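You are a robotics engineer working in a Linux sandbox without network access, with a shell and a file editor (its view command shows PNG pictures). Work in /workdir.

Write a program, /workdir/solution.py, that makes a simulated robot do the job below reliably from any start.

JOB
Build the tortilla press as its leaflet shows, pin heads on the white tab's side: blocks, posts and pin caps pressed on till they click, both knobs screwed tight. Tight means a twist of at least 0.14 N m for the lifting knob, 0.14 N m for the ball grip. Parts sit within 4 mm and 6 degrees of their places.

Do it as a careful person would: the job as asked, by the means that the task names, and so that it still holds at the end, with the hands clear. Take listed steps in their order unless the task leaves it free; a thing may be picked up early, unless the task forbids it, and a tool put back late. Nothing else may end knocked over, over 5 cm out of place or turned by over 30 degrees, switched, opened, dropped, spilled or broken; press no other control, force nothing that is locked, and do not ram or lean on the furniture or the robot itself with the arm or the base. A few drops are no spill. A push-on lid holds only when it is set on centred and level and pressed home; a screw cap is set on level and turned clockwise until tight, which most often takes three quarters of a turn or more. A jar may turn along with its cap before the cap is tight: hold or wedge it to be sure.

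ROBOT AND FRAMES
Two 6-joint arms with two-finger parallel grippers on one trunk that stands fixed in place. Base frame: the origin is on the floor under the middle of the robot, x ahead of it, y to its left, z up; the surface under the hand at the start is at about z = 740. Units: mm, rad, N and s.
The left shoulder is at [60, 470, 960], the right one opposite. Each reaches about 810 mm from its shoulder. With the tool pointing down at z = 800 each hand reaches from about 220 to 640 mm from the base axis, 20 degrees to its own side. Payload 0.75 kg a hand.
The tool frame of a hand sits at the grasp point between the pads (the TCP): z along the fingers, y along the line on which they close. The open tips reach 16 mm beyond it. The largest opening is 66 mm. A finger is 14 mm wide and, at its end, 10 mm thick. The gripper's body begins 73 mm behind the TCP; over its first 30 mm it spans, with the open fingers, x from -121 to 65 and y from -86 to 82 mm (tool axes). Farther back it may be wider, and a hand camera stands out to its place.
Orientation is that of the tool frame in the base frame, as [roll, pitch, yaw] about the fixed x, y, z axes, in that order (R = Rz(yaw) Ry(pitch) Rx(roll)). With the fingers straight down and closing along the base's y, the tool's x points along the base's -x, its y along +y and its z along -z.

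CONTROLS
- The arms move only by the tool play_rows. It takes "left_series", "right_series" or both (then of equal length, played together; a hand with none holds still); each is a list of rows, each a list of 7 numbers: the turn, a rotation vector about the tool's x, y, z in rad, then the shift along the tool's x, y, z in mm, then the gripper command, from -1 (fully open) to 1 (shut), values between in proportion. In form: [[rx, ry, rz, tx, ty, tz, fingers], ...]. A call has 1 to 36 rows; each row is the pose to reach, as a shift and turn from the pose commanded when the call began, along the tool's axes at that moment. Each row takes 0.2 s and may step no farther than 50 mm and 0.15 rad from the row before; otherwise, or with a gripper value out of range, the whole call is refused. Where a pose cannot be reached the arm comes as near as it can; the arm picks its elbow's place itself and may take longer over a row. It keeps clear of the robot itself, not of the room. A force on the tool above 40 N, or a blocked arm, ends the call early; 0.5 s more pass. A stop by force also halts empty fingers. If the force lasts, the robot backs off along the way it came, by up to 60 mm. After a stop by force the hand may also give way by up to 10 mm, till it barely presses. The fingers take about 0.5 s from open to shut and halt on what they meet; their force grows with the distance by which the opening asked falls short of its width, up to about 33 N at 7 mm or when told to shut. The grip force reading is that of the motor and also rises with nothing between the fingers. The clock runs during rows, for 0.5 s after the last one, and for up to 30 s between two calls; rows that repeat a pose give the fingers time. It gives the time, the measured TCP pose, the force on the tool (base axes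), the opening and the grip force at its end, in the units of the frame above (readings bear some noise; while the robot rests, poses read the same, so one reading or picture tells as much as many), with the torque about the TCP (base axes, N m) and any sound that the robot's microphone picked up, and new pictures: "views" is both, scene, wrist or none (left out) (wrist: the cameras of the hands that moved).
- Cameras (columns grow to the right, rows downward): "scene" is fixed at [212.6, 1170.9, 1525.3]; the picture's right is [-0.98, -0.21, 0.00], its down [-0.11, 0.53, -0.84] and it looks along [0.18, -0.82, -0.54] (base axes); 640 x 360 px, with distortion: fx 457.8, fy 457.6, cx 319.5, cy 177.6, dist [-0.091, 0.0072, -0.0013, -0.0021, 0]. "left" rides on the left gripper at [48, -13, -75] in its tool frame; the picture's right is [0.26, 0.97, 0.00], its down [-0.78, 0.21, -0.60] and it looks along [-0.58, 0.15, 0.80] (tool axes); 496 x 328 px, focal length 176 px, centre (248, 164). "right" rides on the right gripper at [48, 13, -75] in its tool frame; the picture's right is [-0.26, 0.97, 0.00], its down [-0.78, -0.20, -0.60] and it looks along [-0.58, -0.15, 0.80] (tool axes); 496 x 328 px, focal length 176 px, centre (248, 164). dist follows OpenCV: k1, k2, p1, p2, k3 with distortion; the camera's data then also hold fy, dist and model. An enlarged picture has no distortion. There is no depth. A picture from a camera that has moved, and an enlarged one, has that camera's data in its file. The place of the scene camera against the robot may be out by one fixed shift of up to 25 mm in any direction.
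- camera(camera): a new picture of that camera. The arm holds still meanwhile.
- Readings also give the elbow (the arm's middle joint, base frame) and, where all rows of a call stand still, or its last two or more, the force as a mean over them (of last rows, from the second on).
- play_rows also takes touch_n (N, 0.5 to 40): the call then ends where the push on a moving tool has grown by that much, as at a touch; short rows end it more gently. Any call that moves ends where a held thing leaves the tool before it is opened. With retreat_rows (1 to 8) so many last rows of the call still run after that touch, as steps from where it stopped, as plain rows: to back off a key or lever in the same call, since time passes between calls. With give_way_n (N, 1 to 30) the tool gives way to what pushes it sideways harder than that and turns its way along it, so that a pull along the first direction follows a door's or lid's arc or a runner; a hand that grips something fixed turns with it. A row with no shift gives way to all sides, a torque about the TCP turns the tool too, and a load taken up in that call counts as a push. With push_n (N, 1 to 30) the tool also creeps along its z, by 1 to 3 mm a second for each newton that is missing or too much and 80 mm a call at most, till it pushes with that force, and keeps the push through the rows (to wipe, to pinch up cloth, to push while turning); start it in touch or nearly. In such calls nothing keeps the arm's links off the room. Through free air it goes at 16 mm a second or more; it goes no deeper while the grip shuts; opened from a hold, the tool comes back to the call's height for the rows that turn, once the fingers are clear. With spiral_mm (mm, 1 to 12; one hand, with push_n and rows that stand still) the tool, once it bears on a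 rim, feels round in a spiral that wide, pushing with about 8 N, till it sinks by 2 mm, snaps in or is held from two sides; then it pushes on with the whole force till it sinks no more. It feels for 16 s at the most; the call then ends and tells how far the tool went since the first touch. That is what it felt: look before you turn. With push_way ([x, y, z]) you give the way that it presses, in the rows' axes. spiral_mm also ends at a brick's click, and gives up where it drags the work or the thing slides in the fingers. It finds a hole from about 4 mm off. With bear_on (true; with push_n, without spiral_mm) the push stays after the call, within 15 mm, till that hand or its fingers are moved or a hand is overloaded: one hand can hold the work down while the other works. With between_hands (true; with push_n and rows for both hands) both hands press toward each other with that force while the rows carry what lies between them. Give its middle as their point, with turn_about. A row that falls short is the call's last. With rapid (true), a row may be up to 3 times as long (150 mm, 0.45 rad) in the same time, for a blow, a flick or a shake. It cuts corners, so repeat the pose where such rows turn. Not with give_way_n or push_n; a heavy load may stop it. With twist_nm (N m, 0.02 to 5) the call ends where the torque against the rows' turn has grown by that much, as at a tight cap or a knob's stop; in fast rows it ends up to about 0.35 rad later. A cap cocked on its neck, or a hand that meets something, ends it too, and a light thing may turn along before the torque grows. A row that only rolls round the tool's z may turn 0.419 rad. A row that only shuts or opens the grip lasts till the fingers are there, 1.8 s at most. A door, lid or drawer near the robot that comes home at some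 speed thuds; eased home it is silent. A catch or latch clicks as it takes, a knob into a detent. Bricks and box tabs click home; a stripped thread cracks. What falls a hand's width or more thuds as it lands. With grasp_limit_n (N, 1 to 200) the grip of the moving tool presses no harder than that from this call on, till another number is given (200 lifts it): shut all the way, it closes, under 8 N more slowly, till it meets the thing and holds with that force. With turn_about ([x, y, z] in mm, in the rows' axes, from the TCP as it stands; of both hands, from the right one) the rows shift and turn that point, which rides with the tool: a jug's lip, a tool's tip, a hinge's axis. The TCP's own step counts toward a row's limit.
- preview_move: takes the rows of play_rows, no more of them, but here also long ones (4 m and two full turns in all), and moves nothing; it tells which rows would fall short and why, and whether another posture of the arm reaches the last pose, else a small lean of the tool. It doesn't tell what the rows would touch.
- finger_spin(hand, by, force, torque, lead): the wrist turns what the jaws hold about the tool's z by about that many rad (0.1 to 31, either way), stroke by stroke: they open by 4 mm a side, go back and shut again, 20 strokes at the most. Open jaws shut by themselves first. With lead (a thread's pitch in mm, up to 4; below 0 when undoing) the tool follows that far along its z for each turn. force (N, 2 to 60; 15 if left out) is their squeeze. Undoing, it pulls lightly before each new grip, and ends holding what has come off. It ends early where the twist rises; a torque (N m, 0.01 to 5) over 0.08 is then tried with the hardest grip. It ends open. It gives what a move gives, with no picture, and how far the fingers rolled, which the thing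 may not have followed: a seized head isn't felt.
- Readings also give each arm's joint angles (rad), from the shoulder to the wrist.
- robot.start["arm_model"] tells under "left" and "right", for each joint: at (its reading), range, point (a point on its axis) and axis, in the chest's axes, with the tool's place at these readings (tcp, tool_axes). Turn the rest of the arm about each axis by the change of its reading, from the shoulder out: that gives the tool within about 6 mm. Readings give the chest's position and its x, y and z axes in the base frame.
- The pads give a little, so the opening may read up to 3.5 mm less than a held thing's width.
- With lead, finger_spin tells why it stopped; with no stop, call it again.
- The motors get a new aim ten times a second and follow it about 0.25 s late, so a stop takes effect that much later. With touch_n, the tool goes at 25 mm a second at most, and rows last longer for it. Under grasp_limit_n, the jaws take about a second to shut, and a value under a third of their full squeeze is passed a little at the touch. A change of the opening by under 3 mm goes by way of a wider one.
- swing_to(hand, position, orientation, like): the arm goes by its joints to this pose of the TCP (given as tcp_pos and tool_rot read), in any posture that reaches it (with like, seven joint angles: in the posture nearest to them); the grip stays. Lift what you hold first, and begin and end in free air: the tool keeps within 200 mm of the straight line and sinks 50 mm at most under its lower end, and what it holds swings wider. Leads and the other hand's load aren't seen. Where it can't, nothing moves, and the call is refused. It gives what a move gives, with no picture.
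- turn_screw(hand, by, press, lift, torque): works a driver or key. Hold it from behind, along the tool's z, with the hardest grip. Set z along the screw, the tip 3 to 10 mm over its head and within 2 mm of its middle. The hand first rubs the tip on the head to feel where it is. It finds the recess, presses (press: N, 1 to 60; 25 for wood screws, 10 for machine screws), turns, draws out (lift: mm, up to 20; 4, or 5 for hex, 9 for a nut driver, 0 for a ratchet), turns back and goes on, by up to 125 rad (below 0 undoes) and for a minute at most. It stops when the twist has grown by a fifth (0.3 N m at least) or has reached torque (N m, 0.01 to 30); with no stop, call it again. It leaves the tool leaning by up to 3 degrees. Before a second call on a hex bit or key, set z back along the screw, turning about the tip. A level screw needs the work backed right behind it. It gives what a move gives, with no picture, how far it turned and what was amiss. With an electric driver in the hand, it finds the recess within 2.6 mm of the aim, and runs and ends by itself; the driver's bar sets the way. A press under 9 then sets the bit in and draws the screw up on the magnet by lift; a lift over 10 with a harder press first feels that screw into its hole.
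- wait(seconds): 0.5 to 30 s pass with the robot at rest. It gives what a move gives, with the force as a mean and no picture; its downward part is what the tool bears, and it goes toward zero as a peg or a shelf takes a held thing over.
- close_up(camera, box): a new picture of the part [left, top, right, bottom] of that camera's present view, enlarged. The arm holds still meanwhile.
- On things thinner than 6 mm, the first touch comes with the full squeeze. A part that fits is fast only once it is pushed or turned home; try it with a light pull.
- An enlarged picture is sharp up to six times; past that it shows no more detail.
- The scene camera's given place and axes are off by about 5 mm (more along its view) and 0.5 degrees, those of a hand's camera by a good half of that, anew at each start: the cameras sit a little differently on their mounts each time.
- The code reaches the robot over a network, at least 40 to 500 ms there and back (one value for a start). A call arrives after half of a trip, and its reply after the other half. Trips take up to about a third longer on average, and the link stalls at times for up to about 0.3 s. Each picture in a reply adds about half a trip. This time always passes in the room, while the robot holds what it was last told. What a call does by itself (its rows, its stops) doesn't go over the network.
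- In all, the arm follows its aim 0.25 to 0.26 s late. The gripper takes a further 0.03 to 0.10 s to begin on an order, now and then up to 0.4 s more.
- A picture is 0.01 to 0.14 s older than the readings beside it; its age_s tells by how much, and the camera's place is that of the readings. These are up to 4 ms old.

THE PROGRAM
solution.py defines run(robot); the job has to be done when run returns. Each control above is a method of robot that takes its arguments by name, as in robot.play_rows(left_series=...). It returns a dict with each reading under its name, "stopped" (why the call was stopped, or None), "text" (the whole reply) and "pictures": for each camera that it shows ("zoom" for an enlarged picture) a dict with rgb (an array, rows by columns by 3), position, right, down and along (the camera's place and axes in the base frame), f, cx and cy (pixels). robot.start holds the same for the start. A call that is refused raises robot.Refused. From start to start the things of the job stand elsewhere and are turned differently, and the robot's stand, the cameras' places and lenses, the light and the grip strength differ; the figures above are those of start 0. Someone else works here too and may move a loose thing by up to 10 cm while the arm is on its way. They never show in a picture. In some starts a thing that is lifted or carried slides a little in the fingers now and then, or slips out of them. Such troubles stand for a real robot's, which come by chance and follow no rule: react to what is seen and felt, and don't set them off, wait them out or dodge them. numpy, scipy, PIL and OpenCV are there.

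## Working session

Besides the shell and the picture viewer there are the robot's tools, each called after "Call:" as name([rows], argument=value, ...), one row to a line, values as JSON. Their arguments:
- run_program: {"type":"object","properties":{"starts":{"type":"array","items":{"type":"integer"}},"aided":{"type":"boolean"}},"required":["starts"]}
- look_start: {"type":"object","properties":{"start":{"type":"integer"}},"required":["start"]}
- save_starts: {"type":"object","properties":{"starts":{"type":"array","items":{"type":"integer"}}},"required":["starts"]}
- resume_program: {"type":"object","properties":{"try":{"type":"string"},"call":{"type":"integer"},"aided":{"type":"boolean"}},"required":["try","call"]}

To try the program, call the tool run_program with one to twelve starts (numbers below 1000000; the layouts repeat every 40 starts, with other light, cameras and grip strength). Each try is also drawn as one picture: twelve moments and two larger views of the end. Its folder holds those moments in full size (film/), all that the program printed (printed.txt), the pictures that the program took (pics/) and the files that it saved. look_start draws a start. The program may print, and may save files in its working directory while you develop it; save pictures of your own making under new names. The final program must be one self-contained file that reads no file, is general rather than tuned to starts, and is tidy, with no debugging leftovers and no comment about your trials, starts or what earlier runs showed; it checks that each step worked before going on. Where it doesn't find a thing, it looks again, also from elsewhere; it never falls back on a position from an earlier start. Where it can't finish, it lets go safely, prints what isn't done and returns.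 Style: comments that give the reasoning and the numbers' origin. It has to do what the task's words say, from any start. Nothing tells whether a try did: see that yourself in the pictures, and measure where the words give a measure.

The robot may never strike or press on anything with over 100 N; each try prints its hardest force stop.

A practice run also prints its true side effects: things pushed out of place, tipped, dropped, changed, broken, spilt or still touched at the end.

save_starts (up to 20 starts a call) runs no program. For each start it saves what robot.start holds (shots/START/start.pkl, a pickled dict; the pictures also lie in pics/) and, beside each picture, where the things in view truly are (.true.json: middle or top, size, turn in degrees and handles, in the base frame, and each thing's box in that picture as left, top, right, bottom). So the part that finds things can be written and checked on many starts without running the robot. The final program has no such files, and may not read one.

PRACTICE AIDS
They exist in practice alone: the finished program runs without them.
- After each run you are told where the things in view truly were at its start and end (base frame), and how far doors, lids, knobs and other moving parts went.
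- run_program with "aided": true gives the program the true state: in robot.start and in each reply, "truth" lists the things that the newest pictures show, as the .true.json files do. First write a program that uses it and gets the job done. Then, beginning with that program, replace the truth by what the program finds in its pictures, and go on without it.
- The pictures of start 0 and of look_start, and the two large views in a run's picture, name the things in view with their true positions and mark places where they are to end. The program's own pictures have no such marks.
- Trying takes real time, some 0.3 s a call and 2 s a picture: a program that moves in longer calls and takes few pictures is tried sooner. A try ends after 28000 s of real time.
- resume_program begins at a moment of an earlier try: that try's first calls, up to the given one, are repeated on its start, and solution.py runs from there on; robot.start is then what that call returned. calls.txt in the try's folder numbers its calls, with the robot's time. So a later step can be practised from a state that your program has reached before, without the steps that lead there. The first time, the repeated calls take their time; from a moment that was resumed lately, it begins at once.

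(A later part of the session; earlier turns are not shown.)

```bash
cd /workdir; wc -l src/*.py dev/*.py; cat solution.py; cat src/a_geom.py src/b_parts.py
```

```text
   211 src/a_geom.py
   164 src/b_parts.py
   278 src/c_vision.py
    99 src/d_belief.py
   358 src/e_arm.py
   193 src/f_world.py
   424 src/g_plan.py
   326 src/h_skills.py
   243 src/i_find.py
   414 src/k_job.py
    17 dev/an1.py
    16 dev/an10.py
    30 dev/an11.py
    15 dev/an12.py
    17 dev/an13.py
     8 dev/an14.py
    36 dev/an2.py
    22 dev/an20.py
    16 dev/an21.py
    15 dev/an22.py
     6 dev/an23.py
    27 dev/an3.py
     8 dev/an30.py
    10 dev/an31.py
    13 dev/an32.py
    41 dev/an33.py
    25 dev/an34.py
    13 dev/an35.py
    12 dev/an36.py
    24 dev/an4.py
    27 dev/an40.py
    25 dev/an41.py
    23 dev/an42.py
    23 dev/an5.py
    18 dev/an50.py
    57 dev/an51.py
    60 dev/an52.py
    24 dev/an53.py
    25 dev/an6.py
    11 dev/an7.py
    22 dev/an8.py
    22 dev/an9.py
    37 dev/dbg1.py
    15 dev/dbg2.py
    16 dev/dbg3.py
    10 dev/dry.py
    23 dev/dry2.py
    23 dev/dry3.py
    10 dev/dry4.py
    25 dev/dry5.py
     7 dev/ed.py
    80 dev/ex.py
    65 dev/exp026.py
   185 dev/harness.py
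     7 dev/load.py
    46 dev/mock.py
    24 dev/refit.py
    46 dev/shp.py
    25 dev/shp2.py
    27 dev/shp3.py
    12 dev/shp4.py
    13 dev/shp5.py
    46 dev/surv.py
    14 dev/t1.py
     9 dev/t2.py
    10 dev/t3.py
    14 dev/t4.py
    50 dev/vz.py
  4257 total
import sys; sys.path.insert(0,'/workdir/dev')
from harness import *
import prog
def run(robot):
    trace_all()
    try: prog.run(Proxy(robot))
    except BaseException: log(traceback.format_exc()); raise
    finally: finish()
import collections
import copy
import functools
import itertools

import cv2
import numpy as np
from scipy.spatial import ConvexHull

# ----------------------------------------------------------------------------------------------
# Poses: 4 x 4 matrices, in mm and rad
# ----------------------------------------------------------------------------------------------
X, Y, Z = np.eye(3)
DEG = np.pi / 180


def unit(v):
    v = np.asarray(v, float)
    return v / np.maximum(np.linalg.norm(v, axis=-1, keepdims=True), 1e-12)


def rot(vector):
    return cv2.Rodrigues(np.asarray(vector, float))[0]


def rotvec(R):
    w = np.array([R[2, 1] - R[1, 2], R[0, 2] - R[2, 0], R[1, 0] - R[0, 1]]) / 2
    sin, cos = np.linalg.norm(w), (np.trace(R[:3, :3]) - 1) / 2
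    if cos < -0.99:
        return cv2.Rodrigues(np.ascontiguousarray(R[:3, :3]))[0].ravel()
    return w * (np.arctan2(sin, cos) / sin if sin > 1e-9 else 1.0)


def frame(R=None, p=(0, 0, 0)):
    T = np.eye(4)
    if R is not None:
        T[:3, :3] = R
    T[:3, 3] = p
    return T


def shift(x=0.0, y=0.0, z=0.0):
    return frame(None, (x, y, z))


def turn(vector):
    return frame(rot(vector))


def inv(T):
    return frame(T[:3, :3].T, -T[:3, :3].T @ T[:3, 3])


def apply(T, points):
    return np.asarray(points, float) @ T[:3, :3].T + T[:3, 3]


def moved(T, vector):
    """T shifted along the axes of the frame that it is given in."""
    return frame(T[:3, :3], T[:3, 3] + vector)


def square(R):
    u, _, vt = np.linalg.svd(np.asarray(R, float))
    return u @ vt


def between(A, B, share):
    return frame(A[:3, :3] @ rot(share * rotvec(A[:3, :3].T @ B[:3, :3])),
                 A[:3, 3] + share * (B[:3, 3] - A[:3, 3]))


def difference(A, B):
    """Shift and turn that take A to B, along the outer axes."""
    return np.r_[B[:3, 3] - A[:3, 3], rotvec(B[:3, :3] @ A[:3, :3].T)]


def wrap(angle, period=2 * np.pi):
    return (angle + period / 2) % period - period / 2


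def yaw_of(T):
    return np.arctan2(T[1, 0] - T[0, 1], T[0, 0] + T[1, 1])


# ----------------------------------------------------------------------------------------------
# Shapes: unions of convex pieces, with extra lines for holes and recesses
# ----------------------------------------------------------------------------------------------
class Piece:
    """The convex hull of some corners, grown by a radius that rounds its edges."""

    def __init__(self, corners, radius=0.0, colour=None, creases=True):
        corners = np.asarray(corners, float)
        hull = ConvexHull(corners)
        normals = hull.equations[:, :3]
        edges = []
        for face, (triangle, neighbours) in enumerate(zip(hull.simplices, hull.neighbors)):
            for k, other in enumerate(neighbours):
                if other > face and normals[face] @ normals[other] < 0.99999:
                    edges.append((triangle[k - 1], triangle[k - 2], face, other))
        a, b, first, second = np.array(edges).T
        self.corners, self.radius, self.colour, self.creases = corners[hull.vertices], radius, colour, creases
        self.starts, self.ends = corners[a], corners[b]
        self.first, self.second = normals[first], normals[second]
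        self.sharp = creases & (np.sum(self.first * self.second, 1) < 0.5)
        planes = np.unique(hull.equations.round(5) + 0.0, axis=0)
        self.normals, self.offsets = planes[:, :3], radius - planes[:, 3]
        self.low, self.high = corners.min(0) - radius, corners.max(0) + radius
        self.middle = (self.low + self.high) / 2
        self.reach = np.linalg.norm(corners - self.middle, axis=1).max() + radius

    def distance(self, points):
        """Distance outside the piece (a lower bound beside its edges), negative inside."""
        return (points @ self.normals.T - self.offsets).max(-1)

    def hides(self, points, eye, grow):
        """Whether the line of sight from each point to the eye runs through the piece."""
        room = self.offsets + grow - points @ self.normals.T
        rate = (eye - points) @ self.normals.T
        with np.errstate(divide="ignore", invalid="ignore"):
            at = room / rate
        enters = np.where(rate < 0, at, 0).max(1).clip(0)
        leaves = np.where(rate >= 0, at, 1).min(1).clip(None, 1)
        return enters < leaves


def box(x, y, z, radius=0.0, colour=None, creases=True):
    spans = [(low + radius, high - radius) for low, high in (x, y, z)]
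    return Piece(list(itertools.product(*spans)), radius, colour, creases)


def ring(radius, count=32, first=0.0, last=2 * np.pi):
    angles = np.linspace(first, last, count + 1)
    return radius * np.c_[np.cos(angles), np.sin(angles), np.zeros(count + 1)]


def lathe(profile, place=np.eye(4), colour=None, sides=24, radius=0.0, creases=True):
    """A body of revolution about the z of place, from (radius, z) pairs."""
    # 1.006: a polygon of 24 sides is on average that much narrower than its circle.
    corners = np.vstack([ring(1.006 * r, sides)[:-1] + z * Z for r, z in profile])
    return Piece(apply(place, corners), radius, colour, creases)


class Shape:
    def __init__(self, pieces, lines=(), margin=-0.3, true_from=-np.inf):
        """lines: (points of a polyline, normal of the face that it is drawn on).
        margin: how far round itself it spoils the edges of things behind it.
        true_from: the z from which on its edges are those of the real thing."""
        self.pieces, self.lines, self.margin, self.true_from = list(pieces), list(lines), margin, true_from
        self.corners = np.vstack([piece.corners for piece in self.pieces])
        self.middle = (self.corners.min(0) + self.corners.max(0)) / 2
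        self.reach = np.linalg.norm(self.corners - self.middle, axis=1).max()

    def joined(self, other, pose):
        """This shape with another one fixed to it."""
        pieces = [Piece(apply(pose, piece.corners), piece.radius, piece.colour, piece.creases) for piece in other.pieces]
        lines = [(apply(pose, points), pose[:3, :3] @ normal) for points, normal in other.lines]
        return Shape(self.pieces + pieces, self.lines + lines)

    def distance(self, points, enough=40.0):
        """The least distance of some points from the shape, or enough."""
        for piece in self.pieces:
            near = ((points > piece.low - enough) & (points < piece.high + enough)).all(1)
            if near.any():
                enough = min(enough, piece.distance(points[near]).min())
        return enough

    def skin(self):
        """Points along all edges, for checks of clearance; closer together on small pieces."""
        points = []
        for piece in self.pieces:
            for start, end in zip(piece.starts, piece.ends):
                count = int(np.linalg.norm(end - start) / np.clip(piece.reach / 8, 5, 12)) + 2
                points.append(np.linspace(start, end, count))
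        points = np.vstack(points)
        return points[np.unique(np.round(points / 2.5), axis=0, return_index=True)[1]]

    def hides(self, points, eye, owners=-1):
        """Which points the shape hides from an eye. No piece hides the points that it owns."""
        hidden = np.zeros(len(points), bool)
        ways = unit(points - eye)
        for index, piece in enumerate(self.pieces):
            near = np.linalg.norm(np.cross(ways, piece.middle - eye), axis=1) < piece.reach + self.margin + 1
            near &= ~hidden & (owners != index)
            if near.any():
                hidden[near] = piece.hides(points[near], eye, self.margin)
        return hidden

    def edges(self, eye):
        """The edges that face an eye: starts, ends, the way out of the outline (0 for an inner
        edge) and the index of the piece (-1 for a drawn line)."""
        found = []
        for index, piece in enumerate(self.pieces):
            sight = eye - piece.starts
            a, b = np.sum(piece.first * sight, 1), np.sum(piece.second * sight, 1)
            outline = (a > 0) != (b > 0)
            # An inner edge beside a face seen at a grazing angle merges with the outline.
            inner = piece.sharp & (np.minimum(a, b) > 0.1 * np.linalg.norm(sight, axis=1))
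            take = outline | inner
            starts, ends = piece.starts[take], piece.ends[take]
            mean = unit(piece.first[take] + piece.second[take])
            out = unit(np.cross(ends - starts, sight[take]))
            out *= np.where(np.sum(out * mean, 1) < 0, -1, 1)[:, None] * outline[take, None]
            lift = piece.radius * np.where(outline[take, None], out, mean)
            found.append((starts + lift, ends + lift, out, np.full(len(out), index)))
        for points, normal in self.lines:
            if unit(eye - points[0]) @ normal > 0.15:
                count = len(points) - 1
                found.append((points[:-1], points[1:], np.zeros((count, 3)), np.full(count, -1)))
        return [np.concatenate(column) for column in zip(*found)]
# ----------------------------------------------------------------------------------------------
# The kit. Sizes are measured from close pictures of the parts. All parts that stand have their
# origin in the middle of their foot; on the press, x runs from the hinge to the posts and the
# white tab lies towards -y. Pins and caps have z along the way in which the pins go in.
# ----------------------------------------------------------------------------------------------
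TABLE = 740.0
ACROSS = turn(-np.pi / 2 * X)        # lays z along +y
HALF_TURN = turn(np.pi * Z)
DOWN = np.diag([-1.0, 1.0, -1.0])    # a tool that points down and closes along y
FEET = 2.0                           # the base's board stands this far above the table
DECK = 20.0                          # the base's top
DOWEL, STUD = 10.5, 11.5             # how far dowels and studs stand out
AXLE_X = 92.0                        # both pins lie this far from the middle
HINGE_ROW, POST_ROW = 30.0, 19.0     # the dowel rows' distances from the middle line
HINGE_HOLE, POST_HOLE = 12.0, 50.0   # the holes' heights in block and post
HEAD = 12.0                          # a pin head's length
PIN_LENGTH = {"long pin": 86.0, "short pin": 64.0}
PLATE_STUD, LEVER_STUD = np.array([40.0, -51.9, 18.0]), np.array([-97.3, 0.0, 20.0])
STUDS = {"knob": PLATE_STUD, "ball": LEVER_STUD}
THREAD, PITCH = 6.0, 1.0             # a knob slips onto its stud till it is 6 turns from home
LEVER_HOLE = 102.5
# Where the parts belong on the base. A cap sits 1 mm from the block or post.
UPRIGHT_SEATS = [(kind, shift(end * AXLE_X, side * row, DECK))
                 for kind, end, row in (("block", -1, HINGE_ROW), ("post", 1, POST_ROW)) for side in (1, -1)]
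DISC_SEAT, PLATE_SEAT, LEVER_SEAT = shift(z=17), shift(z=22), shift(AXLE_X - LEVER_HOLE, 0, 60)
PIN_SEATS = {"long pin": shift(-AXLE_X, -HINGE_ROW - 8, DECK + HINGE_HOLE) @ ACROSS,
             "short pin": shift(AXLE_X, -POST_ROW - 8, DECK + POST_HOLE) @ ACROSS}
CAP_SEATS = {kind: PIN_SEATS[kind] @ shift(z=length - 9) for kind, length in PIN_LENGTH.items()}


def cross_hole(x, z, half_width, radius=4.85):
    return [(apply(shift(x, side * half_width, z) @ ACROSS, ring(radius, 16)), side * Y) for side in (1, -1)]


def slab(outline, half_width, radius, colour):
    """An outline of (x, z) pairs, drawn out along y."""
    return Piece([(x, side * (half_width - radius), z) for x, z in outline for side in (1, -1)], radius, colour)


def arc(x, z, radius, first, last):
    return [(x + a, z + b) for a, b, _ in ring(radius, 8, first * DEG, last * DEG)]


def stud(foot):
    return lathe([(3, -1), (3, STUD)], shift(*foot), "steel", 12, creases=False)


def base_shape():
    dowels = [lathe([(3, -1), (3, 8.4), (1.8, DOWEL)], shift(end * AXLE_X + along, side * row, DECK), "dowel", 12,
                    creases=False)
              for end, row in ((-1, HINGE_ROW), (1, POST_ROW)) for side in (1, -1) for along in (12, -12)]
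    return Shape([box((-115, 115), (-75, 75), (0, DECK), 1, "dark")] + dowels)


def upright_shape(height, hole):
    return Shape([box((-20, 20), (-8, 8), (0, height), 1.2, "oak")], cross_hole(0, hole, 8))


def disc_shape():
    return Shape([lathe([(64, 0), (64, 4)], colour="white", sides=48), box((-11, 11), (-95, -62), (0, 3.6), 0, "white"),
                  box((-11, 11), (-96.5, -81.3), (0, 22), 1.5, "white")])


def plate_shape():
    tongue = slab(arc(-AXLE_X, 10, 8.2, 90, 270) + [(-67, 1.8), (-67, 18.2)], 21, 0, "dark")
    return Shape([box((-68.8, 68.8), (-70, 70), (0, 17.8), 2.2, "dark"), box((-39.6, 39.6), (-14.85, 14.85), (17, 37.6), 0.8, "oak"),
                  tongue, stud(PLATE_STUD)], cross_hole(-AXLE_X, 10, 21))


def lever_shape():
    bar = slab(arc(LEVER_HOLE, 10, 9.9, -90, 90) + [(-112.2, 0.1), (-112.2, 19.9)], 9.9, 0, "oak")
    return Shape([bar, stud(LEVER_STUD)], cross_hole(LEVER_HOLE, 10, 10))


def pin_shape(length):
    """Bright steel mirrors what is round it, so it has no colour to go by."""
    return Shape([lathe([(8, -HEAD), (8.5, 0.5 - HEAD), (8.5, -0.5), (8, 0)], creases=False),
                  lathe([(4, -1), (4, length - 2), (2.7, length)], sides=16, creases=False)],
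                 [(ring(8.2, 24) - HEAD * Z, -Z), (ring(8.2, 24), Z)])


def cap_shape():
    return Shape([lathe([(7, 0), (8, 1), (8, 14), (7, 15)], colour="red")],
                 [(ring(4.6, 16), -Z), (ring(7, 24), -Z), (ring(7, 24) + 15 * Z, Z)])


def knob_shape():
    return Shape([lathe([(12.35, 0), (12.35, 18.7), (11.15, 20)], colour="black")], [(ring(11.2, 24) + 20 * Z, Z)])


def ball_shape():
    ball = [(15 * np.sin(a), 24.5 - 15 * np.cos(a)) for a in np.linspace(0.4, np.pi - 0.01, 12)]
    return Shape([lathe(ball, colour="green", creases=False), lathe([(9, 0), (9, 14)], colour="green")])


def rest_shape():
    bars = [box((-68, 0), (y - 3.75, y + 3.75), (5, 17), 0.5, "wood") for y in (-25.8, 12.3)]
    return Shape([box((-68, 68), (-55, 55), (0, 6), 1, "wood"), box((2, 68), (-7.5, 8), (5, 12.5), 0.5, "wood")] + bars)


def finger_pieces(gap):
    """The fingers' outline, fitted to pictures from the hands' own cameras. Each row is a cross
    section: z, x from and to, inner and outer face beyond the opening."""
    blade = [(16, -2, 8, 0, 2), (-20, -14.7, 15, 3.5, 19), (-60, -29, 23, 7.5, 38)]
    root = [(-22, -15, 17, 5, 18), (-50, -30, 30, 9, 32), (-73, -32, 32, 9, 45)]
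    return [Piece([(x, side * (gap / 2 + y), z) for z, *spans in sections for x in spans[:2] for y in spans[2:]],
                  colour="black", creases=False) for sections in (blade, root) for side in (1, -1)]


@functools.lru_cache(None)
def fingers(gap):
    return Shape(finger_pieces(gap), margin=0.8, true_from=-8)


# Behind the fingers: the rail, the hand's camera, the box on the hand's back, and the wrist.
HAND_BODY = [box((-35, 35), (-86, 86), (-108, -73)), box((35, 68), (-28, 28), (-105, -68)),
             box((-121, -35), (-26, 26), (-152, -92)), box((-38, 38), (-38, 38), (-235, -108))]


@functools.lru_cache(None)
def hand(gap):
    pads = [box((-7, 7), sorted([side * gap / 2, side * (gap / 2 + 10)]), (-8, 16)) for side in (1, -1)]
    return Shape(finger_pieces(gap) + pads + HAND_BODY, margin=3)


@functools.lru_cache(None)
def palm(gap):
    """All but the fingertips, with the space between the fingers: what stands there gets caught."""
    web = [(x, side * (gap / 2 + y), z) for z, half, y in ((-26, 17, 22), (-73, 32, 45))
           for x in (half, -half) for side in (1, -1)]
    return Shape([Piece(web)] + HAND_BODY)


SHAPES = {"base": base_shape(), "block": upright_shape(26, HINGE_HOLE), "post": upright_shape(65, POST_HOLE),
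          "disc": disc_shape(), "plate": plate_shape(), "lever": lever_shape(), "cap": cap_shape(),
          "knob": knob_shape(), "ball": ball_shape(), "rest": rest_shape(),
          **{kind: pin_shape(length) for kind, length in PIN_LENGTH.items()}}
# In N, from the parts' sizes; the soft arm sinks by 2.5 mm for each.
WEIGHTS = {"plate": 3.0, "disc": 0.6, "lever": 0.6, "long pin": 0.5, "short pin": 0.4, "post": 0.3}
ROUND = ("knob", "ball", "cap", *PIN_LENGTH)


def lays_of(kind):
    """The ways in which a part can lie on the table, with its middle over the origin. The first is
    the usual one. A pin rests on its head and its tip, a fallen ball on its neck's rim."""
    tips = {"block": [0 * X, 90 * X, 90 * Y, 180 * X], "post": [0 * X, 90 * X, 90 * Y, 180 * X],
            "knob": [0 * X, 90 * X, 180 * X], "ball": [0 * X, 75.5 * X], "cap": [-90 * X, 0 * X, 180 * X],
            "long pin": [-93 * X], "short pin": [-94 * X]}.get(kind, [0 * X])
    shape, lays = SHAPES[kind], []
    for R in map(rot, np.array(tips) * DEG):
        lowest = min((piece.corners @ R[2]).min() - piece.radius for piece in shape.pieces)
        lays.append(frame(R, (*-(R @ shape.middle)[:2], TABLE + FEET * (kind == "base") - lowest)))
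    return lays


LAYS = {kind: lays_of(kind) for kind in SHAPES}


def likenesses(kind, pose):
    """The poses in which a part looks the same. A round one that lies has the first with its x level."""
    if kind in ROUND and abs(pose[2, 2]) < 0.9:
        pose = pose @ turn(np.arctan2(pose[2, 0], -pose[2, 1]) * Z)
    count = 24 if kind in ROUND else 2 if kind in ("block", "post") else 1
    return pose @ np.array([turn(2 * np.pi * k / count * Z) for k in range(count)])
```

```bash
cd /workdir; cat src/e_arm.py
```

```text
# ----------------------------------------------------------------------------------------------
# The arms
# ----------------------------------------------------------------------------------------------
# Lengths from the robot's arm model: shoulder to elbow, elbow to wrist, wrist to TCP.
UPPER_ARM, FOREARM, WRIST = np.array([59.55, 0.0, 300.0]), 300.0, 199.8
JOINTS = [0, 1, 3, 4, 5, 6]          # the readings' third angle is always 0
# Measured in free motion: how far each joint gives way (rad for each N m).
GIVE = np.array([14, 8, 7, 17, 17, 65]) / 1000
OPEN, EMPTY = 66.0, 2.5              # the thinnest thing to hold, a pin's shank, reads 4.5 mm or more
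# The robot's own stand reaches this far ahead and this high (probed with preview_move, plus 12 mm).
STAND = (180.0, 858.0)
HAND_CORNERS = np.vstack([piece.corners for piece in HAND_BODY])


class Trouble(Exception):
    """A step didn't work out; it may be tried again. lost is a thing that has to be looked for."""

    def __init__(self, what, lost=None):
        super().__init__(what)
        self.lost = lost


def about_y(angle):
    c, s = np.cos(angle), np.sin(angle)
    return np.array([[c, 0, s], [0, 1, 0], [-s, 0, c]])


def about_z(angle):
    c, s = np.cos(angle), np.sin(angle)
    return np.array([[c, -s, 0], [s, c, 0], [0, 0, 1]])


class Posture:
    def __init__(self, arm, q):
        waist = about_z(-arm.sign * q[0])
        self.upper = waist @ about_y(q[1])
        self.fore = waist @ about_y(q[1] + q[2])
        rolled = self.fore @ about_z(-arm.sign * q[3])
        R = rolled @ about_y(q[4]) @ about_z(-arm.sign * q[5])
        self.elbow = arm.shoulder + self.upper @ UPPER_ARM
        self.wrist = self.elbow + FOREARM * self.fore[:, 2]
        self.tool = frame(R, self.wrist + WRIST * R[:, 2])
        self.axes = np.array([-arm.sign * Z, waist[:, 1], waist[:, 1], -arm.sign * self.fore[:, 2],
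                              rolled[:, 1], -arm.sign * R[:, 2]])
        self.pivots = np.array([arm.shoulder] * 2 + [self.elbow] + [self.wrist] * 3)

    def rates(self, point):
        """The shift of a point on the hand, and the hand's turn, for a turn of each joint."""
        return np.vstack([np.cross(self.axes, point - self.pivots).T, self.axes.T])

    def torques(self, point, force, torque=(0, 0, 0)):
        return self.rates(point).T @ np.r_[np.asarray(force) / 1000, torque]

    def sag(self):
        """How far each command must lie from its joint to bear the arm's weight (fitted to the
        readings in many postures)."""
        links = np.array([self.upper[:, 2], self.fore[:, 2], self.tool[:3, 2]])
        weights = [[0, 0, 0], [15.5, 12, 3.8], [0, 9.5, 2.4], [0, 0, 7], [0, 0, 6], [0, 0, 0]]
        return np.sum(self.axes @ np.cross(links, Z).T * weights, 1) / 1000

    def friction(self):
        """How far each joint trails its command as it moves; the shoulder does so more under load."""
        return np.array([3, 7.7 + 340 * abs(self.sag()[1]), 7.5, 3, 3.5, 3]) / 1000


class Arm:
    """Joint angles here are always those that the motors read; poses are the true ones, as far
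    as the pictures have told the difference."""

    def __init__(self, link, belief, corner, side, start):
        self.link, self.corner, self.side, self.sign = link, corner, side, 1 if side == "left" else -1
        self.shoulder = np.round(start["chest position"]) + (60, 470 * self.sign, 0)
        self.q, self.opening = None, OPEN
        # The part in the fingers, the same if the arm bears it, how it was taken, what it rode on
        # before, and the seat that it is bound for.
        self.held = self.load = self.hold = self.taken_from = self.fitting = None
        self.zero = Offset(belief, np.zeros(6), np.diag(np.array([1, 1, 1, 2.5, 2.5, 2.5]) * DEG) ** 2)
        self.flex = Offset(belief, [0, -0.42, -0.44, 0, 0, 0], np.diag([0, 0.25, 0.27, 0.6, 0.5, 0]) ** 2)
        self.drift = Offset(belief, np.zeros(6), spread_of(0.8, 0.25))
        self.read(start)
        self.lens = Picture(start["pictures"][side])
        self.tint = np.zeros(2)
        self.read_mount = inv(Posture(self, self.q).tool) @ self.lens.read
        self.mount = Offset(belief, self.read_mount, spread_of(2.5, 0.3))
        self.command, self.ways, self.trims = self.felt_command, np.ones(6, int), np.zeros((2, 6))

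    # Where the arm is
    def angles(self, tool):
        """The joint angles that give a pose (or each of an array of them), with the elbow up and the
        wrist bent down. Out of reach, the elbow's angle says so by being straight."""
        x, y, z = np.moveaxis(tool[..., :3, 3] - WRIST * tool[..., :3, 2] - self.shoulder, -1, 0)
        upper, out = np.linalg.norm(UPPER_ARM), np.hypot(x, y)
        bend = np.arccos(np.clip((out ** 2 + z ** 2 - upper ** 2 - FOREARM ** 2) / (2 * upper * FOREARM), -1, 1))
        lean = np.arctan2(out, z) - np.arctan2(FOREARM * np.sin(bend), upper + FOREARM * np.cos(bend))
        crank, heading = np.arctan2(UPPER_ARM[0], UPPER_ARM[2]), np.arctan2(y, x)
        c, s, cos, sin = np.cos(heading), np.sin(heading), np.cos(lean + bend), np.sin(lean + bend)
        fore = np.stack([c * cos, s * cos, -sin, -s, c, 0 * c, c * sin, s * sin, cos], -1)
        R = fore.reshape(x.shape + (3, 3)) @ tool[..., :3, :3]
        return np.stack([-self.sign * heading, lean - crank, bend + crank,
                         -self.sign * np.arctan2(R[..., 1, 2], R[..., 0, 2]), np.arccos(np.clip(R[..., 2, 2], -1, 1)),
                         -self.sign * np.arctan2(R[..., 2, 1], -R[..., 2, 0])], -1)

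    def sag(self, q, force=(0, 0, 0)):
        """As Posture.sag, with the load's weight and a force that the TCP exerts."""
        posture, weight = Posture(self, q), WEIGHTS.get(self.load.kind, 0) if self.load else 0
        return posture.sag() + GIVE * posture.torques(posture.tool[:3, 3], force + weight * Z)

    def true_posture(self, q):
        return Posture(self, q + self.zero.value + self.flex.value * self.sag(q))

    def pose_at(self, q):
        return nudged(self.true_posture(q).tool, self.drift.value)

    def solve(self, tool):
        q = self.angles(tool @ inv(nudged(np.eye(4), self.drift.value))) - self.zero.value
        return q - self.flex.value * self.sag(q)

    def effort(self, tool):
        """How awkward a pose is: 0 is easy, infinite is out of reach. Near a straight elbow or wrist
        the joints must go far for a small step of the hand, and friction spoils the aim."""
        _, _, elbow, twist, bend, roll = np.moveaxis(self.angles(tool) - self.zero.value, -1, 0)
        room = np.stack([elbow - 0.42, 1.9 - abs(twist), bend - 0.2, 2.1 - bend, 2.95 - abs(roll)], -1)
        cost = np.clip(1 - room / [0.55, 1.0, 0.4, 0.2, 0.3], 0, 1) ** 2 @ [3, 1, 1, 1, 1]
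        x, z = (tool[..., k, :3] @ HAND_CORNERS.T + tool[..., k, 3:] for k in (0, 2))
        free = (tool[..., 0, 3] > 205) & ((x > STAND[0]) | (z > STAND[1])).all(-1)
        return np.where(free & self.has_room(tool) & (room.min(-1) > 0), cost, np.inf)[()]

    def has_room(self, tool, slack=0.0):
        """Whether the hand's body keeps clear of the leaflet and of the next kit on the table. The
        leaflet stands behind all parts, over 400 mm from the table's edge, and leans back by 27
        degrees. The next kit begins 780 mm from the table's end and is up to 80 mm high."""
        x, y, z = (tool[..., k, :3] @ HAND_CORNERS.T + tool[..., k, 3:] for k in range(3))
        leaflet = np.maximum(tool[..., 0, 3:], self.corner[0] + 375) + 30 + 0.45 * (z - TABLE)
        return ((x < leaflet + slack) & ((y < self.corner[1] + 790) | (z > TABLE + 88 - slack))).all(-1)

    def raised(self, pose, height):
        """A pose lifted to a height, and drawn in if that is out of reach."""
        if height > pose[2, 3]:
            pose = moved(pose, (height - pose[2, 3]) * Z)
            for _ in range(12):
                if self.angles(pose)[2] < 0.45:
                    pose = moved(pose, 8 * unit((self.shoulder - pose[:3, 3]) * [1, 1, 0]))
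        return pose

    @property
    def pose(self):
        return self.pose_at(self.q)

    @property
    def eye(self):
        return self.pose @ self.mount.value

    def known(self):
        posture = self.true_posture(self.q)
        rates = np.kron(np.eye(2), posture.tool[:3, :3].T) @ posture.rates(posture.tool[:3, 3])
        return self.pose, rates @ self.zero.rates + rates * self.sag(self.q) @ self.flex.rates + self.drift.rates

    def known_eye(self):
        return self.mount.upon(*self.known())

    def read(self, reply):
        def value(name):
            return reply[f"{self.side}_{name}"]

        roll, pitch, yaw = value("tool_rot")
        tool = frame(rot(yaw * Z) @ rot(pitch * Y) @ rot(roll * X), value("tcp_pos"))
        self.arrive(self.angles(tool))
        self.gap = value("finger_gap")
        self.force = np.array(reply.get(f"{self.side}_mean force", value("wrist_force")), float)
        self.twist = -float(np.dot(value("torque"), tool[:3, 2]))
        # The forces are reckoned from the motors, so they tell how far off the command lies.
        posture = Posture(self, self.q)
        self.strain = GIVE * posture.torques(posture.wrist, self.force, value("torque"))
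        self.felt_command = Posture(self, self.q + posture.sag() - self.strain).tool

    def arrive(self, q):
        """The error that the joints' zeros and flex don't explain changes over about 150 mm."""
        if self.q is not None:
            way = difference(Posture(self, self.q).tool, Posture(self, q).tool)
            keep = np.exp(-(np.linalg.norm(way[:3]) + 150 * np.linalg.norm(way[3:])) / 150)
            self.drift.value *= keep
            self.drift.loosen((1 - keep ** 2) * spread_of(0.8, 0.25), keep)
        self.q = q

    # Moving
    def lead(self, q, force=(0, 0, 0)):
        """The joints' commands that bring them to these angles, with a force at the TCP. Each is
        led by its friction in the way that it is going, and by what has been learnt about that way."""
        return q + self.sag(q, force) + (2 * self.ways - 1) * Posture(self, q).friction() + self.trims[self.ways, range(6)]

    def commands(self, path, forces=itertools.repeat((0, 0, 0))):
        poses, before = [], self.q
        for q, force in zip(path, forces):
            self.ways, before = np.where(np.abs(q - before) > 0.0004, q > before, self.ways), q
            poses.append(Posture(self, self.lead(q, force)).tool)
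        return poses

    def rows(self, poses):
        """The poses, with more put in wherever a step is longer than a row may be."""
        steps, before = [], self.command
        for pose in poses:
            way = own_difference(before, pose)
            limit = 0.41 if np.abs(way[:5]).max() < 1e-6 else 0.145
            count = int(max(np.linalg.norm(way[:3]) / 48, np.linalg.norm(way[3:]) / limit)) + 1
            steps += [between(before, pose, (k + 1) / count) for k in range(count)]
            before = pose
        return steps

    def series(self, poses):
        ways = [own_difference(self.command, pose) for pose in poses]
        return [[*map(float, way[3:]), *map(float, way[:3]), float(1 - 2 * self.opening / OPEN)] for way in ways]

    def play(self, poses, **options):
        """Goes through commanded poses."""
        while poses:
            poses = self.rows(poses)
            now, poses = poses[:36], poses[36:]
            self.link.play({self: now}, **options)

    def follow(self, path):
        self.play(self.commands(path))

    def line(self, goal, speed=150.0, ease=True, start=None):
        """Joint angles for a straight way to a pose, slow at its end; speed in mm a second."""
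        start = self.pose if start is None else start
        way = difference(start, goal)
        length = max(np.linalg.norm(way[:3]), 200 * np.linalg.norm(way[3:]), 1e-6)
        left, step = [0.0], 1.5 if ease else speed / 5
        while left[-1] + step < length:
            left.append(left[-1] + step)
            step = min(2 * step, speed / 5)
        return [self.solve(between(goal, start, rest / length)) for rest in left[::-1]]

    def miss(self, goal, point):
        """How far a point of the hand (in its own axes) is from where the goal has it, and the turn."""
        return difference(self.pose @ shift(*point), goal @ shift(*point))

    def close_in(self, goal, way, within, point=(0, 0, 0), tries=8):
        """Brings a point of the hand within so many mm of a goal, from which it will go on along a way.
        The joints stick and slip by 2 to 4 mrad, so small corrections fail. But a slow run-up
        from the same side ends in much the same place each time, and that can be trimmed."""
        q = self.solve(goal)
        back = self.solve(moved(goal, -3 * way)) - q
        self.ways = np.where(np.abs(back) > 0.0005, back < 0, self.ways)
        back -= (2 * self.ways - 1) * (2 * Posture(self, q).friction() + 0.009)
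        trims, before = self.trims.copy(), np.inf
        for count in range(tries):
            aim = self.lead(q)
            self.play([Posture(self, aim + share * back).tool for share in (0.6, 1, 0.7, 0.4, 0.2, 0.1, 0, 0)])
            miss = self.miss(goal, point)
            along, far = miss[:3] @ way, np.linalg.norm(miss[:3])
            # Friction alone shows as up to 20 N, and a miss that is its doing shrinks when it is trimmed.
            if np.linalg.norm(self.force) > 27 or count > 1 and far > max(5, 0.8 * before):
                self.trims = trims
                raise Trouble("something is in the hand's way")
            self.learn(q, 0.35 if count else 0.7)
            before = far
            if max(np.linalg.norm(miss[:3] - along * way), abs(along) / 2.5, 40 * np.linalg.norm(miss[3:])) < within:
                return

    def learn(self, q, share):
        """The joints should have come to these angles. Most of the miss holds for either way."""
        step = share * np.clip(q - self.q, -0.02, 0.02)
        self.trims += 0.75 * step
        self.trims[self.ways, range(6)] += 0.25 * step

    def glide(self, goal, speed=60.0):
        """Straight on to a pose. Joints that have hardly any way to go are left as they stick."""
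        path = self.line(goal, speed)
        way = path[-1] - self.solve(frame(goal[:3, :3], self.pose[:3, 3]))
        way = np.where(np.abs(path[-1] - self.q) > 0.02, path[-1] - self.q, way)
        self.ways = np.where(np.abs(way) > 0.008, way > 0, self.ways)
        self.play([Posture(self, self.lead(q)).tool for q in path + path[-1:]])

    def creep(self, goal, way, point=(0, 0, 0)):
        """Inches along a way to a goal that is a few mm off. The aim begins short of it, and moves on
        till the readings show that a point of the hand is there."""
        step = self.solve(moved(goal, 3 * way)) - self.q
        self.ways = np.where(np.abs(step) > 0.002, step > 0, self.ways)
        for ahead in np.arange(-1.2, 3, 0.8):
            if self.miss(goal, point)[:3] @ way < 0.6:
                return
            path = self.line(moved(goal, ahead * way), 15)
            self.play([Posture(self, self.lead(q)).tool for q in path + path[-1:]])

    def leaning(self, goal, force, yielding=False):
        """Commands that lean on what holds the hand at a goal. They are worked out joint by joint,
        so that the force has no part that would shove the work sideways. A yielding hand only
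        stands against the force: it is not helped over its own friction."""
        q = self.solve(goal)
        aim = q + self.sag(q, force) + self.trims.mean(0) if yielding else self.lead(q, force)
        return [Posture(self, q).tool for q in np.linspace(self.angles(self.command), aim, 6)[[1, 2, 3, 4, 5, 5, 5]]]

    def set_fingers(self, opening, rows=2, **options):
        self.opening = float(np.clip(opening, 0, OPEN))
        self.play([self.command] * rows, **options)

    # Looking
    def shoot(self, points=None, margin=0.0, finest=0.2):
        """A picture of these points of the room with a margin round them, or of the whole view.
        It is not enlarged beyond finest mm to a pixel."""
        size = np.array([self.lens.width, self.lens.height], float)
        middle, share = size / 2, 1.0
        if points is not None:
            seen = apply(inv(self.eye), points)
            pixels, depth = self.lens.project(seen), np.maximum(seen[:, 2:], 30)
            room = 1.2 * margin * self.lens.f / depth
            low, high = np.clip((pixels - room).min(0), 0, size), np.clip((pixels + room).max(0), 0, size)
            share = np.clip(max(*(high - low) / size, finest * self.lens.f / np.median(depth)), 1 / 6, 1)
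            middle = np.clip((low + high) / 2, share * size / 2, size - share * size / 2)
        return self.enlarge(middle - share * size / 2, share)

    def enlarge(self, corner, share):
        size = np.array([self.lens.width, self.lens.height], float)
        corners = np.r_[corner, corner + share * size].clip(0, np.r_[size, size])
        reply = self.link.call("close_up", camera=self.side, box=[float(v) for v in corners])
        picture = Picture(reply["pictures"]["zoom"], self.tint)
        self.arrive(self.angles(picture.read @ inv(self.read_mount)))
        return picture


class Link:
    """Calls the robot and hands the readings to both arms. It also keeps count of the sounds:
    a part snaps as it clicks home, and pops if it comes loose again."""

    def __init__(self, robot):
        self.robot, self.arms, self.reply = robot, [], robot.start
        self.snaps, self.pops, self.cracked = 0, 0, False

    def call(self, control, **arguments):
        try:
            self.reply = getattr(self.robot, control)(**arguments)
        except self.robot.Refused as refusal:
            raise Trouble(f"the robot refused: {refusal}") from None
        sounds = " ".join(line for line in self.reply["text"].splitlines() if line.startswith("heard"))
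        self.snaps += sounds.count("snap")
        self.pops += sounds.count("pop")
        self.cracked |= "crack" in sounds
        if "clock" in self.reply:
            for arm in self.arms:
                arm.read(self.reply)
        return self.reply

    def play(self, moves, **options):
        """One call of rows, for one arm or both."""
        series = {f"{arm.side}_series": arm.series(poses) for arm, poses in moves.items()}
        stopped = self.call("play_rows", **series, **options)["stopped"]
        for arm, poses in moves.items():
            # After a stop the robot holds the arm where it is, so the command lies above it by the sag.
            arm.command = Posture(arm, arm.q + Posture(arm, arm.q).sag()).tool if stopped else poses[-1]
        for arm in self.arms:
            if arm.held and arm.gap < EMPTY:
                part = arm.held
                part.ride_on(None if arm.load else arm.taken_from)
                arm.held = arm.load = None
                raise Trouble(f"the {part.kind} slipped out of the fingers", lost=part)
        if stopped and not ("twist_nm" in options and "torque" in stopped):
            raise Trouble(f"the arm was stopped: {stopped}")
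```

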